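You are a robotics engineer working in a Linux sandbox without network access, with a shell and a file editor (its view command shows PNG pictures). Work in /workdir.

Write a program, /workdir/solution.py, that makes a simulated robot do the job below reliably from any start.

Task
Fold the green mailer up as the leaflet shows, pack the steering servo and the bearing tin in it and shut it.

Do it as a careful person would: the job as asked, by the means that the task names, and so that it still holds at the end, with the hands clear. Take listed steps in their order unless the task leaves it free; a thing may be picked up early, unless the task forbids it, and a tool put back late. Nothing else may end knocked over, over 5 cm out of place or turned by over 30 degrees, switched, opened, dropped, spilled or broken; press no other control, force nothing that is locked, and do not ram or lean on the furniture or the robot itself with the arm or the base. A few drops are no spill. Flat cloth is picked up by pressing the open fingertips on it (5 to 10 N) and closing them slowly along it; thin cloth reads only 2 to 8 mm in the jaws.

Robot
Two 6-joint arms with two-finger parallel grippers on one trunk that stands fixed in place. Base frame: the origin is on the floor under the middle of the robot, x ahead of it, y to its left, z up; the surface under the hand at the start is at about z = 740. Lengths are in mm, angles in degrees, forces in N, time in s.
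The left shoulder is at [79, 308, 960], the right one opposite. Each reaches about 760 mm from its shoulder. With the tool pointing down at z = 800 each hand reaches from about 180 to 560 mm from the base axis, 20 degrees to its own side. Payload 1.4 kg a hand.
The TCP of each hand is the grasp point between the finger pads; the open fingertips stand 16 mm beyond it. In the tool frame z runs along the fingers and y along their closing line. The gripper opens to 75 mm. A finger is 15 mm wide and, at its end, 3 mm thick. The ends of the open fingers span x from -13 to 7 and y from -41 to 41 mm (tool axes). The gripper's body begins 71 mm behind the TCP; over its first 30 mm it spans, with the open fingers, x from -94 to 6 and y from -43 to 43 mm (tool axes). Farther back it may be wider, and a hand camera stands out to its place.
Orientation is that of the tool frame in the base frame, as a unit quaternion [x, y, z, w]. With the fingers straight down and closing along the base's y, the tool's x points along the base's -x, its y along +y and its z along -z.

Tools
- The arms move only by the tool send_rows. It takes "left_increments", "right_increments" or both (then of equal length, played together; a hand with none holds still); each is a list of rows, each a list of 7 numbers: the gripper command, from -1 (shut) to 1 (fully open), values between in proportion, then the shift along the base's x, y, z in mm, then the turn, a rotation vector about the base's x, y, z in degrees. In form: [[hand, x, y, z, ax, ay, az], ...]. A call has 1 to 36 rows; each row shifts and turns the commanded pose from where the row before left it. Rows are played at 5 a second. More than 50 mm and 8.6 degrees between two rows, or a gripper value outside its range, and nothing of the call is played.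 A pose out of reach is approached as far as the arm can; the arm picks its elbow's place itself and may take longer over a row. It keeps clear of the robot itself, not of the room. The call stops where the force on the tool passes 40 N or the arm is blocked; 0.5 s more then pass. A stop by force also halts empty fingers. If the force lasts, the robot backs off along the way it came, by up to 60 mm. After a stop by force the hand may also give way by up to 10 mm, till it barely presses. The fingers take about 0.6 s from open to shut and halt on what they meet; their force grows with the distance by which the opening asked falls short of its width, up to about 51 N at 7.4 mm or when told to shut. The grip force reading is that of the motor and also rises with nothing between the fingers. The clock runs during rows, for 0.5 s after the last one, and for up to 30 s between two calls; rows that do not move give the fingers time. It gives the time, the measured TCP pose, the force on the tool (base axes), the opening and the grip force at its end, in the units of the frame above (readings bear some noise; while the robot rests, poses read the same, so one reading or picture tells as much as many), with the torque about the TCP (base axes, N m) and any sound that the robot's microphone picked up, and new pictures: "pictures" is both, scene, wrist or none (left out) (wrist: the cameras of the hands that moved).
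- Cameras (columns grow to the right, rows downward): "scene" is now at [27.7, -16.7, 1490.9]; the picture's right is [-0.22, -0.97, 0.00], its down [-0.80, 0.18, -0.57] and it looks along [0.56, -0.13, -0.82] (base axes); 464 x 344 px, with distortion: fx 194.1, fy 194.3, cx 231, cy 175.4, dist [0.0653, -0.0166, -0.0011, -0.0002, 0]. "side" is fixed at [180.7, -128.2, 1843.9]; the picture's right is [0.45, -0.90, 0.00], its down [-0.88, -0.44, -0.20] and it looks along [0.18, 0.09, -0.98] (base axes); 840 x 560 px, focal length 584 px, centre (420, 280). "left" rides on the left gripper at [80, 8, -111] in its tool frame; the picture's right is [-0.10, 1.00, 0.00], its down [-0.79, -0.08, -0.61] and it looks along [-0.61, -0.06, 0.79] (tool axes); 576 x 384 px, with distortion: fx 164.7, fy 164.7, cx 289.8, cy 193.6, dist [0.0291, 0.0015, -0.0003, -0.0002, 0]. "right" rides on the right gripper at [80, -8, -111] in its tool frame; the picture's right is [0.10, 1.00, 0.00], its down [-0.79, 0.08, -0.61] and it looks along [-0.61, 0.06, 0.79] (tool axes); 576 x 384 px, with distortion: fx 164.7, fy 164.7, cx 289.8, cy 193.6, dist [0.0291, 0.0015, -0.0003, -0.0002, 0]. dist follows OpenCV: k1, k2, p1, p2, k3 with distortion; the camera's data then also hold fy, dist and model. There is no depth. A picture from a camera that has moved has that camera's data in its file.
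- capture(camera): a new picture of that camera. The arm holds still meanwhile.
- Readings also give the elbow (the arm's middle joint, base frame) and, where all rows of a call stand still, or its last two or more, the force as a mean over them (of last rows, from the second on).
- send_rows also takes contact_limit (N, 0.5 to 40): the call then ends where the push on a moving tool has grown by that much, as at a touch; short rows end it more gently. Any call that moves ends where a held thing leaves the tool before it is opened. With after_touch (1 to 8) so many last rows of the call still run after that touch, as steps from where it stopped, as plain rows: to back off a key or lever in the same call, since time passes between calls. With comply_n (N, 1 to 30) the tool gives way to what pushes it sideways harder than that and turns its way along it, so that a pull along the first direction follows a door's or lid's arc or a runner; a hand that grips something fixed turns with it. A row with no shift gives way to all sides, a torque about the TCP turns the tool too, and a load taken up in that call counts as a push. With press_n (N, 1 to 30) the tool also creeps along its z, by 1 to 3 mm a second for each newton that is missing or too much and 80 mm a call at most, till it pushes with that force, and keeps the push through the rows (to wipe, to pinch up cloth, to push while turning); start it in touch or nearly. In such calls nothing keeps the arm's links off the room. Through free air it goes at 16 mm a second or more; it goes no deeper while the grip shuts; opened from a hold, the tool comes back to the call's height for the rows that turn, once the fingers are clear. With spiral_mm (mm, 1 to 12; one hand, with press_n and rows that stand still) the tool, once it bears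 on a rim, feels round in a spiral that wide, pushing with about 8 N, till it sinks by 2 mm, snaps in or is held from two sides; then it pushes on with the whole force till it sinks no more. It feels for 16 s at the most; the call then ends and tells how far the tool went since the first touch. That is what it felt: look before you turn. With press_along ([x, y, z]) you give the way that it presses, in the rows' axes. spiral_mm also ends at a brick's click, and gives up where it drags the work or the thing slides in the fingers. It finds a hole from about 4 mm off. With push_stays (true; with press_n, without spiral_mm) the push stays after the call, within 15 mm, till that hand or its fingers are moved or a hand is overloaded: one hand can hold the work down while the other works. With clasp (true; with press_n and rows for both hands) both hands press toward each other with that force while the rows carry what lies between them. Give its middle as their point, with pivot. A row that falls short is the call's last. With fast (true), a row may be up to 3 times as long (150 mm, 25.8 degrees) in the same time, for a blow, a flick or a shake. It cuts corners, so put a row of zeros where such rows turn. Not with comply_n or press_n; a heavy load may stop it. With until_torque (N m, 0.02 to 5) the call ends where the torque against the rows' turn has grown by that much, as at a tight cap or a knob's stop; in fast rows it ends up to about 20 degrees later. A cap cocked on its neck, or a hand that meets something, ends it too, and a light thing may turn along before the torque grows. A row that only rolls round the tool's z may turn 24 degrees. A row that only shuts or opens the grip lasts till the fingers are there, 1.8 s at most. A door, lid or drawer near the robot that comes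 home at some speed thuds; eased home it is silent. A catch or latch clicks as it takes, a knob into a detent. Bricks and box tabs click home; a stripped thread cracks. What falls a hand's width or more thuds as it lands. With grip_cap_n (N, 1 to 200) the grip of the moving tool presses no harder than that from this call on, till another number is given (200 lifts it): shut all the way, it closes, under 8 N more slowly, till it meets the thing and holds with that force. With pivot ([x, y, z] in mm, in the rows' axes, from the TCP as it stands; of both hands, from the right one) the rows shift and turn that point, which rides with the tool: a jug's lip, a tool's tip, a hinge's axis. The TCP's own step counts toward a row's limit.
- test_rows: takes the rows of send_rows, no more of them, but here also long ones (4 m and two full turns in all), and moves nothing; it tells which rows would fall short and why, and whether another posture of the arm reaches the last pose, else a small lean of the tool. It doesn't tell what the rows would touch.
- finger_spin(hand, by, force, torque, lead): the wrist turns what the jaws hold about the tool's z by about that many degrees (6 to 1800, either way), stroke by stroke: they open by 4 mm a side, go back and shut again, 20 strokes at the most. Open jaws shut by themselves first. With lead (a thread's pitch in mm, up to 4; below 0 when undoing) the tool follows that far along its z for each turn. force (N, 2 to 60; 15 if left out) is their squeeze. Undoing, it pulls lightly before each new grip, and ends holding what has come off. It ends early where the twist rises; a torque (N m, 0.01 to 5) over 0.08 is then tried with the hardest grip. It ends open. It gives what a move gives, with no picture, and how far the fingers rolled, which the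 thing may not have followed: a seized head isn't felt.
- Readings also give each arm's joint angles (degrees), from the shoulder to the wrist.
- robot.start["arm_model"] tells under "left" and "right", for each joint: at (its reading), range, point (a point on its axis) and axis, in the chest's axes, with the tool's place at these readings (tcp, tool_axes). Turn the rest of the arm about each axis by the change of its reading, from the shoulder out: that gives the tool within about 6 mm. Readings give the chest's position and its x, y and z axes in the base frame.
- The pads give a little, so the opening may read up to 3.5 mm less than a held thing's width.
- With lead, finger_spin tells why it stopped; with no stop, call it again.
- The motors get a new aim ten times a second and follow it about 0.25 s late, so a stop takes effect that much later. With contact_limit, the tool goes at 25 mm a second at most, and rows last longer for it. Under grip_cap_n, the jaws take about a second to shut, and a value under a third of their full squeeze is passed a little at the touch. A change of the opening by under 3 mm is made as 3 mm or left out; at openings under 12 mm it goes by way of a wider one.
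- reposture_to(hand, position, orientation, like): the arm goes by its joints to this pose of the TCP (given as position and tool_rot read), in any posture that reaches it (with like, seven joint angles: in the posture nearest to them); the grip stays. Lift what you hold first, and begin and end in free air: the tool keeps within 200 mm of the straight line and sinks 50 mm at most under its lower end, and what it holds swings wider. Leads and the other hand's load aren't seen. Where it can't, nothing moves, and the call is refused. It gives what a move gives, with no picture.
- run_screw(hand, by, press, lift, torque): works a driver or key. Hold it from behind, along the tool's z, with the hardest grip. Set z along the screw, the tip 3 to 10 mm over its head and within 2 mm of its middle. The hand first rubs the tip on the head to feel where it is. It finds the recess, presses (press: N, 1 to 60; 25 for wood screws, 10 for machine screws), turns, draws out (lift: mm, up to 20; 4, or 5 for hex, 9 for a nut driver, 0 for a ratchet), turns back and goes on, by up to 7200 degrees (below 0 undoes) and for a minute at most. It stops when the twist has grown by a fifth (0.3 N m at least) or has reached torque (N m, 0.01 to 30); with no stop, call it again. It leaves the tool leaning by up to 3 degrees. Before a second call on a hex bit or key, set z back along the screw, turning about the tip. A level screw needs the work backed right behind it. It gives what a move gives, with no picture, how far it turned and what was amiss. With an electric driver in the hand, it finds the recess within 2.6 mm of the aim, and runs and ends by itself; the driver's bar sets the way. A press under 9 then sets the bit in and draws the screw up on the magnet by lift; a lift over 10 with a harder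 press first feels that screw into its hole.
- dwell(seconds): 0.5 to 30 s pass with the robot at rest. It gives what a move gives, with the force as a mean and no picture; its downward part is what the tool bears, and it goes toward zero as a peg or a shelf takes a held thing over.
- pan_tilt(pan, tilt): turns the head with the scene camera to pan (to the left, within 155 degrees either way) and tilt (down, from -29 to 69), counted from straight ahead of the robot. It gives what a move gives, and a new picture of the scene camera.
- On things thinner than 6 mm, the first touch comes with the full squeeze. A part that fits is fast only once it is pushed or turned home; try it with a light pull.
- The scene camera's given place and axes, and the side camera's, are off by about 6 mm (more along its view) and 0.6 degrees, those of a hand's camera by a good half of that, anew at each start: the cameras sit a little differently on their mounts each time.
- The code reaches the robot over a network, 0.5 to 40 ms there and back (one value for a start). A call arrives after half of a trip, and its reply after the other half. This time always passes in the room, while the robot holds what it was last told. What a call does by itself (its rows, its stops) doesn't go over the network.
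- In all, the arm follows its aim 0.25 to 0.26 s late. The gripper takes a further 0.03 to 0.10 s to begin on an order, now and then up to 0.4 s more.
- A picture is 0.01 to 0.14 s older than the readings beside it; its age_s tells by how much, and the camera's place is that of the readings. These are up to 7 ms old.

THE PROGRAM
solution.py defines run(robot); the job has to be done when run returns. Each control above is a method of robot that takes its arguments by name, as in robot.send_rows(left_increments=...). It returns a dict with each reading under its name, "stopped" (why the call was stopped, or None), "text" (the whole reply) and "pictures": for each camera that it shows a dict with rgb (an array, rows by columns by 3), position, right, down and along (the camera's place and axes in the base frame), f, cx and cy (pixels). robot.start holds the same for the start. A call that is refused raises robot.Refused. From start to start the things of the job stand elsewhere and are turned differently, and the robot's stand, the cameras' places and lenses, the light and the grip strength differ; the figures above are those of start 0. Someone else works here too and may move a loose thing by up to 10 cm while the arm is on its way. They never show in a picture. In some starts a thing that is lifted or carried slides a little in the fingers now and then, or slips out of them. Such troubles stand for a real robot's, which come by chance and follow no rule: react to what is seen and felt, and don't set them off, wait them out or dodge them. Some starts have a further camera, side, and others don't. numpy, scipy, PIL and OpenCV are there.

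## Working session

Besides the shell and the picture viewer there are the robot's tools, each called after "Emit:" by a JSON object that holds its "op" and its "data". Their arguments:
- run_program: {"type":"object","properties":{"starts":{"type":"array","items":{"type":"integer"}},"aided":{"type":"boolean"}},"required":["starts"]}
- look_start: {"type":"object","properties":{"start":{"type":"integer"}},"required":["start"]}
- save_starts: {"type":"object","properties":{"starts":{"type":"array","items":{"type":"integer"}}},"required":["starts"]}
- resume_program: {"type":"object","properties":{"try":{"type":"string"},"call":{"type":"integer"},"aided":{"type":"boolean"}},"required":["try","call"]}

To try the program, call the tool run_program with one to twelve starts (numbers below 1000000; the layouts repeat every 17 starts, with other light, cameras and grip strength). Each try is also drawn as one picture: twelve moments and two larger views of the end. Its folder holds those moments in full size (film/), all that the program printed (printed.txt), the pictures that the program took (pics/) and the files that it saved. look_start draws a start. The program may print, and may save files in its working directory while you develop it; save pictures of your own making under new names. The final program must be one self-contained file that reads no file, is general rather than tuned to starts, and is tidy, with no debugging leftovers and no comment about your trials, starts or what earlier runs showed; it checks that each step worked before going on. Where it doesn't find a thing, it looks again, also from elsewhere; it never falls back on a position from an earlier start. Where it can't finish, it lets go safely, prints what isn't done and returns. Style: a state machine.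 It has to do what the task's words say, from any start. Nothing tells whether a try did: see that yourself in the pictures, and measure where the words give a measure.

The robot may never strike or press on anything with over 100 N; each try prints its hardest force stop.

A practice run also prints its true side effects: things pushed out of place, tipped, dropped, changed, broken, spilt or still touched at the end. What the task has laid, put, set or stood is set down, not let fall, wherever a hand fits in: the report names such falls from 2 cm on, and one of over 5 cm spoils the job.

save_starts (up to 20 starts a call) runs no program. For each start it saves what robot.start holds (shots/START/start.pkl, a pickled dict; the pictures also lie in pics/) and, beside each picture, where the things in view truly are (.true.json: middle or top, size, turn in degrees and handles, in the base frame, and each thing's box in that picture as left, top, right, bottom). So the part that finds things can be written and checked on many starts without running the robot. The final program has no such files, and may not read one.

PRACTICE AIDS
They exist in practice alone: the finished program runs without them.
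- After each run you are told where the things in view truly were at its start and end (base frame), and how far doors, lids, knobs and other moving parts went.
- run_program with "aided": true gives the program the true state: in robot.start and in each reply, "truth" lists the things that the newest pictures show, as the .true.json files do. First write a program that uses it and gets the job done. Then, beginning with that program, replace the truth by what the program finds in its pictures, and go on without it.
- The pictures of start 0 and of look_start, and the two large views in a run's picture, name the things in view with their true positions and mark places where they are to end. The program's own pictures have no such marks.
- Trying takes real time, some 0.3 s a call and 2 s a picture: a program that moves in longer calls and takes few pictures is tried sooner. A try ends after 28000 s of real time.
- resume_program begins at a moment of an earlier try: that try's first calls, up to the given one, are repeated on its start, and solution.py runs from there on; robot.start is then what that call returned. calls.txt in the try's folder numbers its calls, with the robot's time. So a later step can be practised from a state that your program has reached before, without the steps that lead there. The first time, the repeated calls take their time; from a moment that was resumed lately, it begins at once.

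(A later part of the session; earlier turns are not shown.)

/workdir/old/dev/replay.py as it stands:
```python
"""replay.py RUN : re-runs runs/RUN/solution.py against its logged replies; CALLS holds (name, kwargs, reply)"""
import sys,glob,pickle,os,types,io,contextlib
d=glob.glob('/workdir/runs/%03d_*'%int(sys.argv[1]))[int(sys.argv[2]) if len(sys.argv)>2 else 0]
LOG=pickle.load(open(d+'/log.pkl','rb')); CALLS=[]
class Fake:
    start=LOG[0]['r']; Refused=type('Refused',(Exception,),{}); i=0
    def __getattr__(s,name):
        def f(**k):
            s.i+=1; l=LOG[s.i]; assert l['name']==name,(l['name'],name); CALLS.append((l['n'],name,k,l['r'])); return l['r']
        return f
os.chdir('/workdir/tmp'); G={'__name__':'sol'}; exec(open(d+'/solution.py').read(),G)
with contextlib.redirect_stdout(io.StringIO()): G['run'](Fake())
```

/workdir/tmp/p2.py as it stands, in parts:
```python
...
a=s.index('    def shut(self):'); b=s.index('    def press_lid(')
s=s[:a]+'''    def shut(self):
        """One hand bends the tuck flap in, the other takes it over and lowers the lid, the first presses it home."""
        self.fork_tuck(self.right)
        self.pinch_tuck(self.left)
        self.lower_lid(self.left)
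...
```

```bash
cd /workdir && cat src/g_flat.py src/i_lid.py; cat dev/mk.py; ls dev
```

```text
# ------------------------------------------------------------------ steps: getting ready

GAZES = [(0, 62), (0, 50), (20, 58), (-20, 58)]  # the head's pan and tilt
# Where a hand looks at the blank from: ahead of, outward of and above its middle, and its posture.
LOOKOUTS = [(-40, 60, 150, 0, 0, 30), (-20, -30, 80, 17, 6, 70), (-60, 120, 80, 39, 6, 90),
            (0, 130, 90, 42, 0, 0), (-70, 100, 100, -17, 6, -20), (-70, 0, 80, 6, 39, 30),
            (10, 40, 120, -11, 17, 110), (20, 120, 150, 27, 31, 120), (-30, 70, 70, 11, 11, 50)]


class Layout(Bench):
    """Learning how the arms truly stand, and putting the mailer where it is worked on."""

    def learn(self):
        """Fits the arms' errors and the scene camera to views of the flat blank."""
        self.park(*self.hands)
        blank, sightings = self.seek_blank(), []
        for hand in self.hands:
            hand.errors = ERRORS_EXPECTED.copy()
        for hand in self.hands:
            self.sight_blank(hand, blank, sightings)
        scene = self.rig.survey()
        later = track(search_place(blank, [scene]), [scene])
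        if norm(later.origin - blank.origin) + 2 * abs(later.yaw - blank.yaw) > 4:
            raise Trouble("the mailer has moved")
        mailer, miss = calibrate(self.hands, sightings, blank)
        if miss > 3 or place_camera(mailer, scene, (10, 6, 4, 3, 3), 9, 0.7) is None:
            raise Trouble("the views of the mailer don't agree")
        self.rig.scene_camera = scene.position, scene.axes, decoys_in(scene, mailer)
        for thing in self.things:
            thing.spot(scene, vec(450, 0), 600, 4)
        self.mailer, self.table = mailer, Table(scene, mailer, self.things)

    def seek_blank(self):
        """Turns the head till the scene camera shows the flat blank. Gives its place."""
        for pan, tilt in GAZES:
            self.rig.aim_head(pan, tilt)
            scene = self.rig.survey()
            blank, match = find_blank(scene)
            if match > 0.6:
                return track(blank, [scene])
        raise Trouble("the flat mailer isn't in sight")

    def sight_blank(self, hand, blank, sightings):
        """Adds views of the blank from a hand's lookouts to the sightings."""
        estimate, count = calibrate(self.hands, sightings, blank)[0] if sightings else blank, 0
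        for ahead, out, up, *lean in LOOKOUTS:
            spot = vec(np.clip(blank.origin[0], 330, 450) + ahead, blank.origin[1] + hand.side * out, TABLE + up)
            way = hand.eased(spot, posture(hand.side, *lean), 75)
            if not hand.reaches([way], 10):
                continue
            self.go(hand, way, Way(rows=2), pace=45)
            view = self.rig.look(hand)
            view.position = blank.to_world(estimate.to_own(view.position))
            view.axes = blank.axes @ estimate.axes.T @ view.axes
            covariance = place_camera(blank, view, (28, 20, 14, 10, 6, 4, 3, 3), 15, 4)
            if covariance is not None:
                sightings.append((hand, hand.angles, view, covariance))
                count += 1
                if count == 2:
                    estimate, _ = calibrate(self.hands, sightings, blank)
        self.park(hand)
        if count < 5:
            raise Trouble(f"the {hand.hand} camera had too few good views of the mailer")

    def work_place(self, yaw, ahead, depth=170):
        """The mailer before the robot at that yaw, with room to turn there and depth free behind its middle."""
        m = self.mailer
        on_the_way = [m.moved(0, 0, by) for by in np.linspace(0, wrap(yaw - m.yaw), 10)]
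        swept = np.vstack([outline for pose in on_the_way for outline in pose.outlines()]) - m.origin
        depth = max(depth, (swept[:, 0] - LEAFLET_SLOPE * swept[:, 2]).max() + 20)
        return Mailer([min(max(ahead, self.table.near + 65), self.table.far - depth), 0, m.origin[2]], yaw, m.angles)

    def sideways(self):
        """Where the blank is to lie for its first creases."""
        m = self.mailer
        return self.work_place(m.yaw + wrap((0 if m.axes[1, 1] > 0 else 180) - m.yaw), 355)

    def slide(self):
        """Drags the flat blank under a fingertip."""
        m = self.mailer
        hand, way = self.left if m.origin[1] > 0 else self.right, self.sideways().origin - m.origin
        stroke = 1.4 * way + 10 * unit(way)  # the fingertip slips as it drags
        spot = m.origin + vec(np.clip(330 - m.origin[0] - min(stroke[0], 0), -30, 40), 0, CARD)
        self.press(hand, spot, posture(hand.side, 20, 15, 70), 9)
        self.go(hand, Way(push=9 * (0.55 * unit(way) - EZ), rows=2), Way(spot + stroke), Way(rows=1), pace=10)
        self.mailer = m.moved(*way[:2], 0)
        self.lift_off(hand, 60)

    def spin(self):
        """Pins the flat blank in its middle and draws it round by the edge of a side flap or of a wing.

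        The fingertip always trails toward its own shoulder, since it jams on the table when it leads."""
        m, goal = self.mailer, self.sideways()
        by = goal.yaw - m.yaw
        hand = self.left if by > 0 else self.right
        pin, edge, outward, bearing = self.other(hand), vec(-170 * hand.side, 50, 0), EY, 0
        wing = vec(129 * hand.side, 176, 0)
        if hand is self.lid_side() and norm((m.to_world(wing) - hand.points[0])[:2]) < 600:
            edge, outward = wing, hand.side * EX
        elif hand is self.lid_side():
            by, bearing = hand.side * max(abs(by) - 55, 20), 45

        def way(angle, gap=0):
            turned = m.moved(0, 0, angle)
            spot, normal = turned.to_world(edge), turned.axes @ outward
            reach = (spot - hand.points[0]) * vec(1, 1, 0)
            slope = np.interp(norm(reach), [330, 480, 640], [0.1, 0.27, 0.78])
            tool = frame(slope * unit(reach) - EZ, turn(EZ, -hand.side * bearing) @ -reach)
            tip = spot + normal * (stand_off(tool, normal) + gap) + stand_off(tool, EZ) * EZ
            return Way(tip, tool, push=-5 * EZ - 4 * normal * (gap == 0), rows=1)

        self.press(pin, m.origin + CARD * EZ, posture(pin.side, 35, 15, 90), 5)
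        first = way(0, 12)
        self.approach(hand, first.tip + 70 * EZ, first.tool, 0)
        self.descend(hand, first.tip + 6 * EZ, first.tool, 20)
        self.go(hand, Way(first.tip, push=-EZ, rows=6), Way(rows=2), Way(push=first.push, rows=4),
                way(0)._replace(rows=4))
        self.go(hand, *map(way, np.linspace(0, by, int(abs(by) / 3) + 3)), Way(rows=2))
        self.mailer = m.moved(0, 0, by)
        self.go(hand, Way(way(by, 10).tip + 10 * EZ, push=RELAXED, rows=3))
        self.stand_by(hand)
        self.lift_off(pin, 60)

    def shift(self, goal):
        """Moves the mailer by its upright front wall."""
        m = self.mailer
        by, way = wrap(goal.yaw - m.yaw), goal.origin - m.origin
        hand = self.lid_side() if abs(m.axes[1, 1]) > 0.4 else self.left if m.origin[1] > -20 else self.right
        tool = self.over_front(hand, 12)
        grip = m.to_own(self.grip_front(hand, 22 * hand.side, 18, tool, opening=30, cap=25))
        shares = np.linspace(0, 1, int(max(abs(by) / 4, norm(way) / 12)) + 3)
        poses = [m.moved(*share * way[:2], share * by) for share in shares]
        self.go(hand, *[Way(pose.to_world(grip), pose.axes @ m.axes.T @ tool, rows=1) for pose in poses], Way(rows=2))
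        self.rig.settle([hand], 3)
        self.mailer = poses[-1]
        self.release_front(hand)

    def over_front(self, hand, slope):
        """Tool axes that straddle the front wall, the fingers sloping away from the shoulder."""
        along = toward(self.mailer.axes[:, 0], self.mailer.origin - hand.points[0])
        return frame(along * np.tan(np.radians(slope)) - EZ, -along)


# ------------------------------------------------------------------ steps: the lid

LID_BACK = -30  # how far the lid is bent back for it to stay upright
TUCK_FOLD = 122  # how far the tuck flap is bent while the lid comes down


def cradle(mailer, flap, x, y, tool, gap):
    """A waypoint with one finger on the outer face of a flap of the lid and the other gap behind the lid."""
    normal, lid = mailer.normal(flap), mailer.normal("lid")
    across = toward(tool[:, 1], -lid)
    pad = mailer.point(flap, x, y) - normal * pad_reach(tool, across, normal)
    opening = min(60, ((pad - mailer.point("lid", 0, 113)) @ lid + gap + 6 * abs(tool[:, 0] @ lid)) / -(across @ lid))
    return Way(pad + across * opening / 2, tool, opening, rows=1)


class Closing(Folding):
    """The wings, the tuck flap and the lid."""

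    def hold_front(self, hand):
        """Holds the box down by its front wall."""
        self.grip_front(hand, -53 * hand.side, 20, self.lean(hand, 27, 0, 90), opening=25)
        self.go(hand, Way(push=-5 * EZ), Way(rows=1))

    def fold_wing(self, hand):
        """Pinches a wing against the lid."""
        m, holder, out = self.mailer, self.other(hand), self.outward(hand)
        wing, tool = "wing" + hand.mark, self.lean(hand, 58, 0, 90)

        def way(angle, effort=1):
            folded = m.copy(**{wing: angle})
            force = effort * np.interp(angle, [0, 15, 30, 110, 130], [0, 4, 2, 3, 0]) * folded.normal(wing)
            gap = np.interp(angle, [0, 85, 110, 130], [45, 20, 10, 0])
            return cradle(folded, wing, -115 * hand.side, 174, tool, gap)._replace(push=force)

        if self.packed:
            self.hold_front(holder)
        else:
            self.press(holder, m.to_world([0, -8, CARD]), self.lean(holder, 30, 10, 90), 15)
        start = min(m.angles[wing], 60) if m.angles[wing] > 20 else 0
        first = way(start - 14, 0)
        self.approach(hand, first.tip + 70 * out + vec(-40, 0, 20), tool, first.opening)
        self.go(hand, Way(first.tip + 50 * out), Way(first.tip, rows=4), Way(rows=1))
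        for stretch in ((start - 8, start + 40, 13), (start + 46, 106, 11), (111, 161, 10)):
            self.go(hand, *map(way, np.linspace(*stretch)), Way(rows=2))
        self.rig.wait(18)
        m.angles[wing] = 91
        self.go(hand, *[way(a, 0) for a in range(147, 74, -12)], Way(way(75).tip + 70 * out + 10 * EZ))
        if self.packed:
            self.release_front(holder)
        else:
            self.go(holder, Way(push=RELAXED, rows=3), Way(m.to_world([0, -33, 80])))

    def beside_lid(self, hand, angle):
        """Tool axes for reaching in from the side to the lid's end, rolled by that angle with the lid."""
        return turn(self.mailer.axes[:, 0], angle) @ self.lean(hand, 53, 0, 90)

    def crack_tuck(self):
        """Takes the tuck flap by its faces and twists it forward."""
        m, hand, holder = self.mailer, self.right, self.left

        def way(angle, effort=1):
            bent = m.copy(lid=m.angles["lid"] + effort * np.interp(angle, [0, 15, 40, 80], [0, 2, -2, -8]), tuck=angle)
            tool = self.beside_lid(hand, bent.angles["back"] - 90 + bent.angles["lid"] + angle)
            push = np.interp(angle, [0, 15, 80], [0, 1.5, 3]) * m.axes[:, 1] - np.interp(angle, [0, 8], [0, 3]) * EZ
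            return Way(bent.point("tuck", 48, 250, CARD / 2), tool, push=effort * push, rows=1)

        self.hold_front(holder)
        first = way(m.angles["tuck"], 0)
        self.approach(hand, first.tip + 80 * self.outward(hand) + vec(-40, 0, 35), first.tool, 40)
        self.go(hand, Way(first.tip - 40 * first.tool[:, 2]), Way(first.tip, rows=4),
                Way(opening=0, rows=2), Way(rows=3))
        if not 1 < hand.width < 9:
            raise Trouble("the tuck flap isn't in the jaws")
        twisting = map(way, np.arange(m.angles["tuck"] + 4, 79, 4))
        self.go(hand, *[step for step in twisting if hand.reaches([step])], Way(rows=2))
        self.rig.wait(6)
        last, m.angles["tuck"] = way(42, 0), 38
        self.go(hand, *[way(a, 0) for a in (64, 57, 49)], last,
                Way(opening=25, rows=2), Way(last.tip - 55 * last.tool[:, 2]))
        self.release_front(holder)

    def open_lid(self):
        """Pushes a lid that has sprung half open back by the tuck flap's edge, so that it can be shut anew."""
        m, hand, holder = self.mailer, self.right, self.left
        start, tool = m.angles["lid"], self.lean(hand, 40, 0, 90)

        def way(lid, force, gap=0):
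            edge = m.copy(lid=lid).point("tuck", 0, 270.5, CARD / 2)
            return Way(edge + 24 * tool[:, 2] - (6 + gap) * m.axes[:, 1], tool, push=force * m.axes[:, 1], rows=1)

        self.press(holder, m.to_world([-87 * holder.side, -42, 62]), self.lean(holder, 45, 0, 0), 10)
        first = way(start, 0, 18)
        self.approach(hand, first.tip - 70 * tool[:, 2], tool, 0)
        self.go(hand, Way(first.tip, rows=4), way(start, 0)._replace(rows=3))
        self.go(hand, *[way(a, 2) for a in np.linspace(start - 2, LID_BACK, 24)], Way(rows=2))
        self.rig.wait(12)
        m.angles["lid"] = 0
        self.go(hand, *[way(a, 0) for a in np.linspace(LID_BACK + 4, 16, 10)],
                Way(way(16, 0, 12).tip - 70 * tool[:, 2]))
        self.lift_off(holder, 40)

    def shut(self):
        """One hand bends the tuck flap in, the other takes it over and lowers the lid, the first presses it home."""
        self.fork_tuck(self.right)
        self.pinch_tuck(self.left)
        self.lower_lid(self.left)
        self.press_lid(self.right, self.left)

    def fork_tuck(self, hand):
        """Bends the tuck flap down with one finger on its face and the other before its edge."""
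        m, lag = self.mailer, 59  # the fingers stand at that angle to the flap
        lid, start, x = m.angles["lid"], m.angles["tuck"], -42 * hand.side

        def way(angle, lower, force, slack):
            bent = m.copy(lid=lid + lower, tuck=angle)
            tool = self.beside_lid(hand, m.angles["back"] - 90 + lid + lower + angle - lag)
            flap = bent.placements()["tuck"][0]
            opening = 23 * np.sin(np.radians(lag)) + 3 * np.cos(np.radians(lag)) + slack
            pad = bent.point("tuck", x, 247.5) - flap[:, 2] * 6 * abs(tool[:, 0] @ flap[:, 2])
            push = force * unit(np.interp(angle, [80, 115], [0.15, 0.3]) * m.axes[:, 1] - EZ)
            return Way(pad + toward(tool[:, 1], flap[:, 1]) * opening / 2, tool, opening, push, rows=1)

        def bending(angle, extra):
            force = np.interp(angle - start, [0, 10, 30, 45], [1, 2.7, 4.1, 4.8])
            return way(angle, np.interp(angle - start, [0, 8, 60], [2, 6, 5]), force + extra, 1.5)

        def touched(angles):
            return m.copy(lid=angles[0], tuck=angles[1]).point("tuck", x, 247.5)

        def felt(angle):
            """The angles of the lid and the flap, going by where the fingers are."""
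            aimed = [lid + 5, angle]
            spot = touched(aimed) + hand.miss()
            return least_squares(lambda angles: touched(angles) - spot, aimed).x

        first = way(start, 0, 0, 9)
        up = toward(unit(np.cross(m.axes[:, 0], first.tool[:, 1])), EZ)
        self.approach(hand, first.tip + 35 * up + 90 * self.outward(hand), first.tool, first.opening)
        self.confirm(hand)
        self.go(hand, Way(first.tip + 35 * up), Way(first.tip + 8 * up, rows=4), Way(rows=1))
        self.rig.settle([hand], 2.5)
        extra = 0
        for angles in [*np.array_split(np.linspace(start, 104, 18), 6), [104], [104]]:
            self.go(hand, *[bending(angle, extra) for angle in angles], Way(rows=2))
            state = felt(angles[-1])
            extra = np.clip(extra + 0.05 * (lid + 5 + angles[-1] - state.sum()), -1, 2.5)
            if state[1] > 96:
                break
        m.angles["lid"], m.angles["tuck"] = state
        if not 88 < m.angles["tuck"] < 122:
            raise Trouble("the tuck flap hasn't followed the fingers")

    def on_tuck(self, hand, lid, tuck, gap, push):
        """A waypoint with one finger on the tuck flap and the other gap behind the lid."""
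        bent, tool = self.mailer.copy(lid=lid, tuck=tuck), self.beside_lid(hand, 0.87 * lid - 22)
        return cradle(bent, "tuck", -37 * hand.side, 253, tool, gap)._replace(push=push)

    def pinch_tuck(self, hand):
        """Takes the bent flap over from the other hand, and folds it on till it and the lid are between the fingers."""
        m, helper, out = self.mailer, self.other(hand), self.outward(hand)
        lid, start = m.angles["lid"], m.angles["tuck"]

        def way(angle):
            down = unit(np.interp(angle, [112, TUCK_FOLD], [0.28, 0]) * m.axes[:, 1] - EZ)
            push = np.interp(angle, [90, 110, TUCK_FOLD], [4.8, 5.3, 4.8]) * down
            return self.on_tuck(hand, lid, angle, np.interp(angle, [100, 112, TUCK_FOLD], [16, 10, 0]), push)

        first = way(start)
        up = toward(unit(np.cross(m.axes[:, 0], first.tool[:, 1])), EZ)
        self.approach(hand, first.tip + 70 * out + 45 * up, first.tool, first.opening)
        self.go(hand, Way(first.tip + 35 * up), Way(first.tip + 16 * up, rows=3), Way(rows=1))
        self.rig.settle([hand], 2.5)
        self.go(hand, Way(first.tip, rows=4), Way(push=0.5 * first.push, rows=2), Way(rows=1))
        (tip, tool), normal = helper.aimed(), m.normal("tuck")
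        self.rig.move({hand: [Way(push=first.push, rows=3)],
                       helper: [Way(push=RELAXED, rows=3), Way(tip - 24 * normal, rows=3),
                                Way(tip - 45 * normal - 110 * out, turn(m.axes[:, 0], -30) @ tool)]})
        for angles in np.array_split(np.linspace(min(start + 3, TUCK_FOLD), TUCK_FOLD, 10), 2):
            self.go(hand, *map(way, angles), Way(rows=2))
        if hand.width > hand.opening + 7 or hand.miss()[2] < -18:
            raise Trouble("the tuck flap isn't pinched by its face")
        m.angles["tuck"] = TUCK_FOLD

    def lower_lid(self, hand):
        """Carries the pinched flap and lid down till the flap is in the box."""
        m = self.mailer

        def way(lid):
            cracking = np.interp(lid, [3, 15, 25], [0, 1, 0]) * m.copy(lid=lid).normal("lid")
            return self.on_tuck(hand, lid, TUCK_FOLD, 0, cracking - np.interp(lid, [18, 35, 55], [5.3, 3, 2]) * EZ)

        for angles in (np.linspace(m.angles["lid"] + 3, 30, 8), np.linspace(34, 54, 6), np.linspace(57, 68, 4)):
            self.go(hand, *map(way, angles), Way(rows=2))
            m.angles["lid"] = angles[-1]
            if norm(hand.miss()) > 24:
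                raise Trouble("the lid doesn't come down freely")
        for _ in range(3):
            if hand.miss()[2] > -0.5:
                self.go(hand, Way(push=hand.push - load(1.5 * EZ), rows=2), Way(rows=2))

    def press_lid(self, hand, carrier=None):
        """Presses the lid down flat; a hand that carries it lets go once it is held."""
        m, tool, start = self.mailer, self.lean(hand, 50, 0, 90), self.mailer.angles["lid"]

        def way(angle, effort):
            return self.behind("lid", angle, "lid", -35 * hand.side, 180, tool, effort)

        first = way(start - 8, 0)
        self.go(hand, Way(first.tip + 60 * self.outward(hand) + 50 * EZ, tool, 0), Way(first.tip, rows=4),
                way(start - 4, 1), way(start, 2), Way(rows=1))
        if not -16 < hand.miss()[2] < 10:
            raise Trouble("the lid isn't felt where it should be")
        if carrier:
            (tip, axes), out = carrier.aimed(), self.outward(carrier)
            self.go(carrier, Way(opening=carrier.opening + 12, push=RELAXED, rows=3),
                    Way(tip + 45 * out - 10 * axes[:, 2], opening=carrier.opening + 16, rows=5),
                    Way(tip + 110 * out - 10 * axes[:, 2] + 20 * EZ, turn(m.axes[:, 0], -15) @ axes))
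        self.go(hand, *[way(a, 2) for a in np.linspace(start + 2, 90, 8)], Way(push=-10 * EZ), Way(rows=2))
        self.rig.wait(15)
        m.angles.update(lid=90, tuck=90)
        self.lift_off(hand, 60)


"""mk.py [-r run.start:call ...] [-x 'python code' | -f file] | final : builds solution.py"""
import sys,glob,pickle,base64,re
a=sys.argv[1:]; files=sorted(glob.glob('/workdir/src/*.py'))
if a==['final']: open('/workdir/solution.py','w').write(''.join(open(f).read() for f in files)); sys.exit()
res={}; post=''
for x in a:
    m=re.fullmatch(r'(\d+)\.(\d+):(\d+)',x)
    if m:
        d='/workdir/runs/%03d_start%s'%(int(m[1]),m[2]); f=sorted(glob.glob(d+'/ck_%04d_*'%int(m[3])))[0]
        L=pickle.load(open(d+'/log.pkl','rb')); l=[l['r'] for l in L if l['n']<=int(m[3]) and 'left_position' in l['r']][-1]
        res[(l['time'],*l['left_position'],*l['right_position'])]=base64.b64encode(pickle.load(open(f,'rb')))
if '-f' in a: post+=open(a[a.index('-f')+1]).read()
if '-x' in a: post+=a[a.index('-x')+1]+'\n'
open('/workdir/solution.py','w').write(''.join(open(f).read() for f in files if 'z_run' not in f)+'RES=%r\n'%res+open('/workdir/dev/harness.py').read()+post)
cam.py
dry.py
ed.py
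fit0.py
geo.py
harness.py
kin.py
lg.py
load.py
mk.py
mkmid.py
ob.py
orient.py
plan.py
reg.py
reobs.py
replay.py
same.py
sheet.py
sum.py
sum2.py
```

```bash
cd /workdir && cat dev/harness.py; cat dev/replay.py; ls runs/097_start3002 runs/097_start3002/pics | head -30; ls runs/097_start3002/pics | wc -l; sed -n 1,12p runs/097_start3002/calls.txt | cut -c1-220
```

```text
# ---- dev harness
import pickle,base64,zlib,traceback,sys,io,types
np.set_printoptions(precision=1,suppress=True,linewidth=170)
LOG=[]
def say(*a): LOG.append(' '.join(map(str,a)))
def fmt(v): return '('+','.join('%.0f'%x for x in v)+')'
class Tap:
    def __init__(s,robot):
        s.r=robot; s.start=robot.start; s.Refused=robot.Refused; s.n=0; s.log=[]; s.truth={}; s.gauge=None; s.obs=[]; s.eat(robot.start,'start',{})
    def eat(s,r,name,k):
        for x in r.get('truth') or []: s.truth[x['name']]=dict(x,n=s.n)
        st=[f for f in traceback.extract_stack() if f.name not in('f','eat','go','move','play','take','<listcomp>','run','dev_step','step','<module>') and 'solution' in f.filename]
        s.log.append(dict(n=s.n,name=name,at='>'.join(f.name for f in st[-3:]),r={a:b for a,b in r.items() if a not in('pictures','text','arm_model')},rows=len(k.get('left_increments') or k.get('right_increments') or [])))
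    def __getattr__(s,name):
        if name.startswith('__'): raise AttributeError(name)
        def f(**k):
            r=getattr(s.r,name)(**k); s.n+=1; s.eat(r,name,k)
            if r.get('heard'): say('    %d heard'%s.n,r['heard'])
            if r.get('stopped'): say('    %d'%s.n,s.log[-1]['at'],r['stopped'][8:80])
            return r
        return f
    def true_mailer(s):
        m=s.truth['green mailer']; o=Mailer([*m['centre'][:2],740],m['yaw'])
        for n,t in s.truth.items():
            if 'now' in t:
                w=n[13:].replace('wall top','top').replace(' wall','').replace('lid wing','wing').replace(' flap','').split()
                o.angles['_'.join(w[1:])+w[0][0].upper() if w[0] in('left','right') else w[0]]=t['now']
        return o
class _U(pickle.Unpickler):
    def find_class(s,mod,name): return globals()[name] if mod=='sol' else super().find_class(mod,name)
def ab(c): return c.replace('front_ear','fe').replace('back_ear','be').replace('outer','o').replace('inner','i').replace('wing','w').replace('top','t')
def compare(job,tag=''):
    tap=job.rig.robot; m=job.mailer; last=tap.__dict__.setdefault('last',{})
    if 'green mailer' not in tap.truth: return say('   ',tag,fmt(m.origin),'%.0f'%m.yaw,' '.join('%s=%.0f'%(ab(c),a) for c,a in m.angles.items() if abs(a)>3))
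    t=tap.true_mailer()
    if tap.gauge is None: tap.gauge=(m.origin-t.origin,wrap(m.yaw-t.yaw),t.origin); say('    gauge',tap.gauge[0],'%.1f'%tap.gauge[1])
    e=m.origin-tap.gauge[0]-tap.gauge[2]-turn(EZ,tap.gauge[1])@(t.origin-tap.gauge[2]); out=''
    for c in CREASES:
        if abs(t.angles[c]-last.get(c,0))>2.5 or abs(m.angles[c]-t.angles[c])>(15 if 'ear' in c else 5): out+=' %s=%.0f(%+.0f)'%(ab(c),t.angles[c],m.angles[c]-t.angles[c]); last[c]=t.angles[c]
    tl=tap.truth['green mailer']['tilt']
    say('   ',tag,fmt(m.origin[:2]),'%.0f'%m.yaw,'e'+fmt(e[:2]),'%.1f'%(wrap(m.yaw-t.yaw)-tap.gauge[1]),('TILT%.0f'%tl if tl>1 else '')+out)
def rep(job,tag,*hands):
    tap=job.rig.robot; m=job.mailer; out=''; last=tap.__dict__.setdefault('last',{})
    for h in hands:
        tap.capture(camera=h.hand); tip,tool=h.now()
        out+=' %s%s e%s r%s F%s w%.0f'%(h.mark,fmt(m.to_own(tip)),fmt((tip-h.aimed()[0])@m.axes),fmt(to_rotvec(tool@h.aimed()[1].T)@m.axes),fmt(h.force@m.axes),h.width)
    t=tap.true_mailer()
    for c in CREASES:
        if abs(t.angles[c]-last.get(c,0))>1.5: out+=' %s=%.0f'%(ab(c),t.angles[c]); last[c]=t.angles[c]
    say('     ',tap.n,tag,out,fmt(t.origin[:2]),'%.0f'%t.yaw,'t%.0f'%tap.truth['green mailer']['tilt'])
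STOP=lambda job: False
TRACE=()
def install():
    mod=types.ModuleType('sol'); sys.modules['sol']=mod
    for c in (Job,Rig,Hand,Mailer,Way,Thing,Table): c.__module__='sol'; setattr(mod,c.__name__,c)
    obs,spot,conf,go=Bench.observe,Thing.spot,Bench.confirm,Bench.go
    survey,look=Rig.survey,Rig.look
    def noted(f,cam):
        def g(rig,*a):
            v=f(rig,*a); v.n=rig.robot.n; rig.robot.obs.append(('view',v.n,cam or a[0].hand,v.position,v.axes)); return v
        return g
    Rig.survey,Rig.look=noted(survey,'scene'),noted(look,None)
    global recognise
    rec=recognise
    def recognise(guess,views,*a):
        TAP.obs.append(('observe',TAP.n,len(views),[(g.origin,g.yaw,dict(g.angles)) for g in guess],dict(TAP.truth),TAP.gauge,a)); return rec(guess,views,*a)
    def observe(job,*hands):
        try: return obs(job,*hands)
        finally: compare(job)
    def confirm(job,hand):
        m=job.mailer; job.rig.robot.obs.append(('confirm',job.rig.robot.n+1,(m.origin,m.yaw,dict(m.angles)))); conf(job,hand)
    def spot_(th,view,around,span,*a):
        ok=spot(th,view,around,span,*a); t=TAP.truth.get(th.name)
        TAP.obs.append(('spot',view.n,th.name,around,span,t,TAP.gauge))
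        if span!=130 or not ok: say('    spot',view.n,th.name[:5],span,'%.2f'%th.match,fmt(th.place[:2]) if ok else None,('e'+fmt((th.place-t['centre']-(TAP.gauge or [0])[0])[:2])+' %.0f'%((th.yaw-t['yaw']+90)%180-90)*(not th.round)) if ok and t else '')
        return ok
    def go_(job,hand,*w,**o):
        go(job,hand,*w,**o); f=sys._getframe(1)
        if f.f_code.co_name in TRACE: rep(job,'%s:%d'%(f.f_code.co_name,f.f_lineno-f.f_code.co_firstlineno),hand)
    Bench.observe,Bench.confirm,Thing.spot,Bench.go=observe,confirm,spot_,go_
    command,read=Hand.command,Hand.read
    def command_(h,q,*a):
        out=command(h,q,*a); c=h.unchain(out[-1][0][None],out[-1][1][None])[0][0]
        TAP.obs.append(('cmd',TAP.n+1,h.hand,h.aim.copy(),c,h.heading.copy(),h.push.copy(),sys._getframe(3).f_code.co_name,len(q))); return out
    Hand.command=command_
    def read_(h,r): read(h,r); h.force=vec(*r[h.hand+'_wrist_force'])
    Hand.read=read_
Job.__getstate__=lambda job:{k:v for k,v in job.__dict__.items() if k!='troubles'}
def dev_step(job):
    tap=job.rig.robot; name=job.state[0]; job.rig.robot=None
    pickle.dump(zlib.compress(pickle.dumps((tap.n,tap.truth,tap.gauge,job))),open('ck_%04d_%s.pkl'%(tap.n,name),'wb')) if job.table else None; job.rig.robot=tap
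    if name!='inspect': say(tap.n,name,*[getattr(a,'hand',None) or getattr(a,'name',None) or '' for a in job.state[1:]])
    job.state=job.step(*job.state)
    if name=='learn' and job.table: say('    table',job.table.near,job.table.far); compare(job)
def run(robot):
    global TAP,print
    TAP=tap=Tap(robot); install(); real=print; print=lambda *a:say('  !!',tap.n,*a)
    try:
        if RES:
            tap.n,tap.truth,tap.gauge,job=_U(io.BytesIO(zlib.decompress(base64.b64decode(RES[min(RES,key=lambda k:norm(vec(*k)-vec(robot.start['time'],*robot.start['left_position'],*robot.start['right_position'])))])))).load(); job.rig.robot=tap; job.troubles=(Trouble,tap.Refused,ValueError); tap.log[0]['n']=tap.n; globals().get('patch',id)(job)
            tap.last=dict(tap.true_mailer().angles) if tap.truth else {}
        else: job=Job(tap)
        if 'experiment' in globals(): experiment(job)
        else:
            while job.state[0] not in('done','give_up') and not STOP(job): dev_step(job)
            if job.state[0] not in('done','give_up'): job.state,keep=('finished',)+job.state,job.state; job.state=keep; job.rig.robot=None; pickle.dump(zlib.compress(pickle.dumps((tap.n,tap.truth,tap.gauge,job))),open('ck_%04d_end.pkl'%tap.n,'wb'))
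            else: job.finish()
            say(tap.n,'END',job.state[:2] if job.state[0]=='give_up' else job.state[0])
    except Exception: say(traceback.format_exc())
    finally:
        pickle.dump(tap.log,open('log.pkl','wb')); pickle.dump(tap.obs,open('obs.pkl','wb')); open('log.txt','w').write('\n'.join(LOG)+'\n'); real(LOG[-1][-300:])
"""replay.py srcdir run.start out.pkl : runs the program in srcdir on the logged replies of a dev run and saves what it sent"""
import sys,glob,pickle,json,cv2,numpy as np,time
src,r,out=sys.argv[1:4]; a,b=r.split('.'); d='/workdir/runs/%03d_start%s'%(int(a),b)
G={'__name__':'sol'}; exec(compile(''.join(open(f).read() for f in sorted(glob.glob(src+'/*.py'))),'solution.py','exec'),G)
L=pickle.load(open(d+'/log.pkl','rb'))[1:]
fs=sorted(glob.glob(d+'/pics/*.png'),key=lambda f:int(f.split('/')[-1].split('_')[0]))[4:]
class Diverged(BaseException): pass
class R:
    class Refused(Exception): pass
    start=pickle.load(open('/workdir/shots/%s/start.pkl'%b,'rb')); sent=[]
    def __getattr__(s,name):
        def f(**k):
            if not L: raise Diverged('end of log')
            l=L.pop(0); s.sent.append((name,k))
            if l['name']!=name or l['rows']!=len(k.get('left_increments') or k.get('right_increments') or []): raise Diverged('%d %s %s'%(l['n'],l['at'],name))
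            rep={x:y for x,y in l['r'].items() if x!='truth'}
            if name in('capture','pan_tilt'):
                p=fs.pop(0); rep['pictures']={p.split('_')[-1][:-4]:dict(json.load(open(p[:-3]+'json')),rgb=cv2.imread(p)[...,::-1].copy())}
            return rep
        return f
t=time.time()
try: G['run'](R())
except Diverged as e: print('DIVERGED',e)
print(r,len(R.sent),'calls, left',len(L),'%.0f s'%(time.time()-t)); pickle.dump(R.sent,open(out,'wb'))
runs/097_start3002:
calls.txt
film
film.png
pics
printed.txt
solution.py

runs/097_start3002/pics:
000_left.json
000_left.png
000_right.json
000_right.png
000_scene.json
000_scene.png
000_side.json
000_side.png
002_scene.json
002_scene.png
003_scene.json
003_scene.png
005_left.json
005_left.png
008_left.json
008_left.png
010_left.json
010_left.png
013_left.json
013_left.png
015_left.json
354
1 2.6 s send_rows
2 3.8 s pan_tilt
3 3.8 s capture
4 7.9 s send_rows
5 7.9 s capture
6 10.4 s send_rows
7 10.4 s capture
8 12.7 s send_rows
9 12.8 s capture
10 17.0 s send_rows
11 17.0 s capture
12 19.9 s send_rows
```

```bash
cd /workdir && grep -n -E "capture|dwell|reposture" runs/097_start3002/calls.txt | tail -62 | head -32 | cut -c1-150; echo; grep -n -E "capture|dwell|reposture|stopped" runs/097_start3008/calls.txt | tail -42 | cut -c1-170
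```

```text
499:499 1092.3 s capture
500:500 1092.3 s capture
502:502 1097.8 s capture
512:512 1137.5 s dwell
516:516 1146.8 s capture
517:517 1146.9 s capture
518:518 1146.9 s capture
525:525 1155.4 s capture
529:529 1158.4 s capture
534:534 1169.7 s capture
543:543 1185.1 s capture
544:544 1185.1 s capture
545:545 1185.2 s capture
549:549 1191.3 s capture
556:556 1197.2 s capture
561:561 1207.7 s capture
568:568 1221.1 s reposture_to
569:569 1221.8 s reposture_to
570:570 1221.9 s capture
572:572 1226.2 s capture
573:573 1226.2 s capture
574:574 1226.3 s capture
582:582 1236.3 s capture
587:587 1246.7 s capture
594:594 1260.0 s reposture_to
595:595 1260.8 s reposture_to
596:596 1260.8 s capture
598:598 1265.0 s capture
599:599 1265.1 s capture
600:600 1265.1 s capture
608:608 1275.2 s capture
613:613 1285.6 s capture

335:335 700.2 s capture
336:336 700.2 s capture
337:337 700.3 s capture
339:339 704.8 s capture
351:351 733.0 s dwell
357:357 744.5 s capture
358:358 744.5 s capture
378:378 798.7 s capture
379:379 798.8 s capture
380:380 798.8 s capture
382:382 802.2 s capture
396:396 832.2 s dwell
402:402 843.0 s capture
403:403 843.1 s capture
415:415 877.9 s reposture_to
416:416 878.7 s reposture_to
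417:417 878.7 s capture
419:419 883.0 s capture
420:420 883.1 s capture
421:421 883.2 s capture
423:423 888.9 s capture
433:433 901.5 s capture
434:434 901.5 s capture
462:462 971.5 s capture
463:463 971.5 s capture
464:464 971.6 s capture
466:466 976.6 s capture
474:474 987.7 s capture
475:475 987.7 s capture
503:503 1059.6 s capture
504:504 1059.7 s capture
505:505 1059.8 s capture
507:507 1064.9 s capture
515:515 1075.3 s capture
516:516 1075.3 s capture
544:544 1146.2 s capture
545:545 1146.3 s capture
546:546 1146.3 s capture
548:548 1152.5 s capture
560:560 1172.9 s capture
561:561 1172.9 s capture
562:562 1173.0 s capture
```

```bash
cd /workdir && sed -n 400,420p runs/097_start3008/calls.txt; ls runs/097_start3008/pics | grep png | sed -n '/^402/,/^434/p'; python3 - <<'E'
import cv2,numpy as np
d='runs/097_start3008/pics/'
ims=[cv2.imread(d+f) for f in ('403_left.png','420_left.png','421_right.png','463_left.png')]
cv2.imwrite('tmp/a.png',np.vstack([np.hstack(ims[:2]),np.hstack(ims[2:])]))
d='runs/097_start3002/pics/'
ims=[cv2.imread(d+f) for f in ('534_left.png','561_right.png','587_right.png','574_right.png')]
cv2.imwrite('tmp/b.png',np.vstack([np.hstack(ims[:2]),np.hstack(ims[2:])]))
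E
```

```text
400 840.0 s send_rows
401 843.0 s send_rows
402 843.0 s capture
403 843.1 s capture
404 846.1 s send_rows
405 847.7 s send_rows
406 849.4 s send_rows
407 854.8 s send_rows
408 858.8 s send_rows
409 861.6 s send_rows
410 864.2 s send_rows
411 866.9 s send_rows
412 869.2 s send_rows
413 870.9 s send_rows
414 877.2 s send_rows
415 877.9 s reposture_to
416 878.7 s reposture_to
417 878.7 s capture
418 883.0 s send_rows
419 883.0 s capture
420 883.1 s capture[ WARN:0@0.017] global loadsave.cpp:275 findDecoder imread_('runs/097_start3008/pics/403_left.png'): can't open/read file: check file path/integrity
[ WARN:0@0.017] global loadsave.cpp:275 findDecoder imread_('runs/097_start3008/pics/420_left.png'): can't open/read file: check file path/integrity
[ WARN:0@0.017] global loadsave.cpp:275 findDecoder imread_('runs/097_start3008/pics/421_right.png'): can't open/read file: check file path/integrity
[ WARN:0@0.017] global loadsave.cpp:275 findDecoder imread_('runs/097_start3008/pics/463_left.png'): can't open/read file: check file path/integrity
Traceback (most recent call last):
  File "<stdin>", line 4, in <module>
cv2.error: OpenCV(4.12.0) :-1: error: (-5:Bad argument) in function 'imwrite'
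> Overload resolution failed:
>  - img data type = object is not supported
>  - Expected Ptr<cv::UMat> for argument 'img'
```

View /workdir/tmp/a.png

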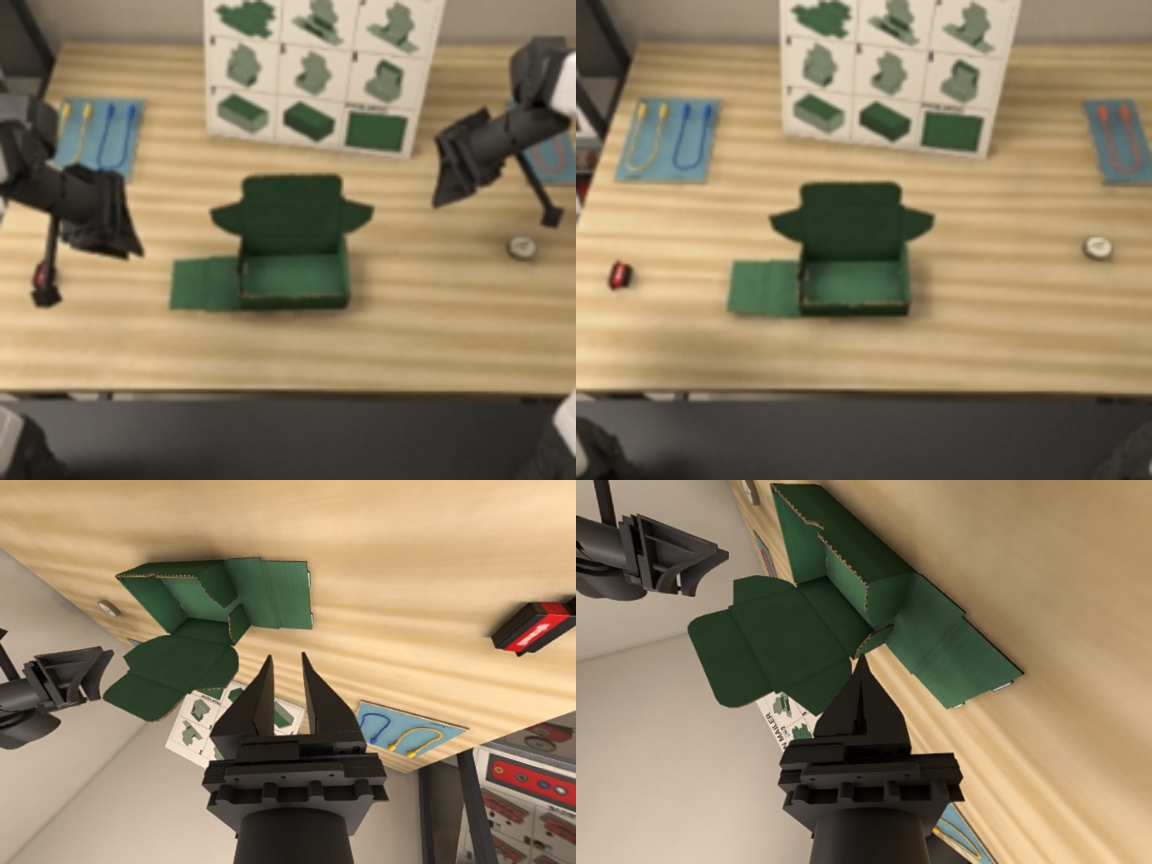

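View /workdir/tmp/b.png

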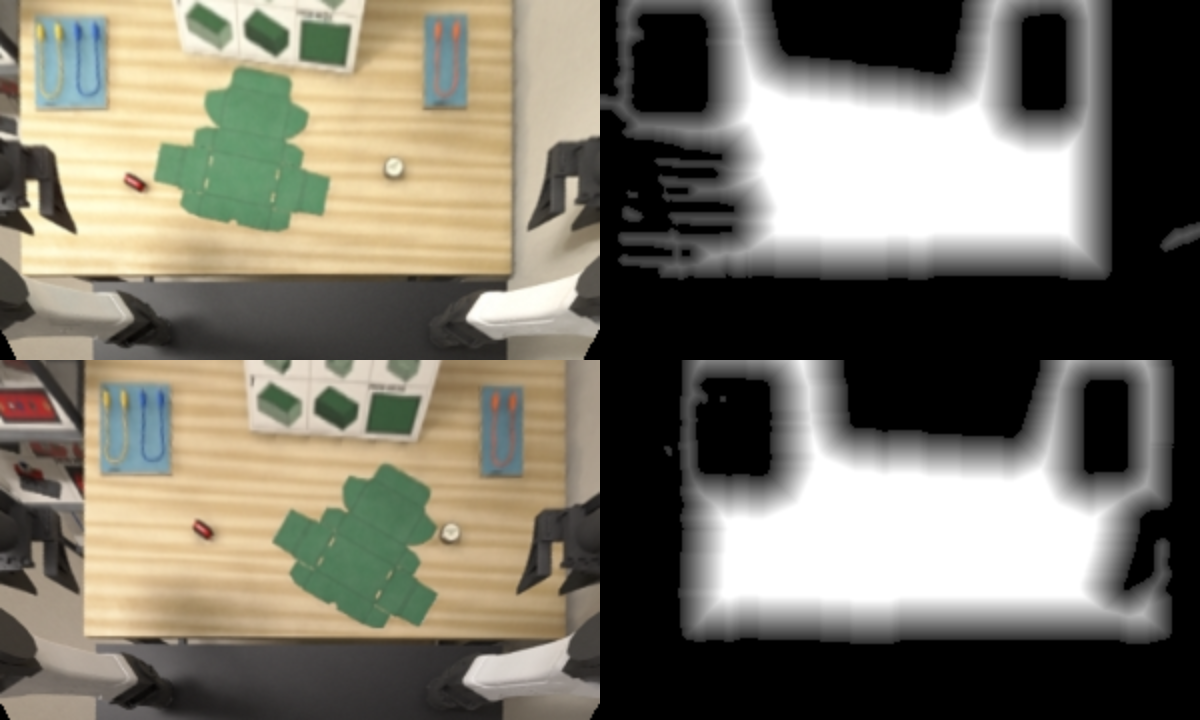

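```bash
cd /workdir && ls runs/097_start3008/pics | grep png | tail -42 | tr '\n' ' '; echo; ls runs/097_start3002/pics | grep png | tail -62 | tr '\n' ' '; cat runs/097_start3002/pics/$(ls runs/097_start3002/pics | grep json | tail -3 | head -1)
```

```text
348_scene.png 349_left.png 350_right.png 352_right.png 373_scene.png 374_left.png 375_right.png 377_right.png 396_scene.png 397_right.png 418_scene.png 419_left.png 420_right.png 422_left.png 443_scene.png 444_left.png 458_scene.png 460_scene.png 461_left.png 462_right.png 464_right.png 474_scene.png 475_left.png 504_scene.png 505_left.png 506_right.png 508_right.png 516_scene.png 517_left.png 546_scene.png 547_left.png 548_right.png 550_right.png 558_scene.png 559_left.png 588_scene.png 589_left.png 590_right.png 592_left.png 604_scene.png 605_left.png 606_right.png 
466_scene.png 467_right.png 484_scene.png 485_left.png 486_right.png 488_left.png 508_scene.png 509_left.png 523_scene.png 524_left.png 525_right.png 527_left.png 541_scene.png 542_left.png 543_right.png 545_right.png 559_scene.png 560_left.png 561_right.png 568_left.png 572_left.png 577_left.png 586_scene.png 587_left.png 588_right.png 592_right.png 599_right.png 604_right.png 613_scene.png 615_scene.png 616_left.png 617_right.png 625_right.png 630_right.png 639_scene.png 641_scene.png 642_left.png 643_right.png 651_right.png 656_right.png 665_scene.png 667_scene.png 668_left.png 669_right.png 675_right.png 680_right.png 689_scene.png 691_scene.png 692_left.png 693_right.png 699_right.png 704_right.png 713_scene.png 715_scene.png 716_left.png 717_right.png 722_right.png 727_right.png 736_scene.png 738_scene.png 739_left.png 740_right.png {"position": [21.0, -0.0, 1482.0], "right": [-0.0012, -1.0, 0.0], "down": [-0.8835, 0.0011, -0.4685], "along": [0.4685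, -0.0006, -0.8835], "f": 191.7, "cx": 231.0, "cy": 175.4, "fy": 191.8, "dist": [0.0653, -0.0166, -0.0011, -0.0002, 0], "model": "radial", "age_s": 0.111}
```

```bash
cd /workdir && python3 - <<'E'
import cv2,numpy as np
d='runs/097_start3008/pics/'
ims=[cv2.imread(d+f) for f in ('444_left.png','461_left.png','462_right.png','505_left.png')]
cv2.imwrite('tmp/a.png',np.vstack([np.hstack(ims[:2]),np.hstack(ims[2:])]))
d='runs/097_start3002/pics/'
ims=[cv2.imread(d+f) for f in ('577_left.png','604_right.png','630_right.png','617_right.png')]
cv2.imwrite('tmp/b.png',np.vstack([np.hstack(ims[:2]),np.hstack(ims[2:])]))
E
```

```text
(no output)
```

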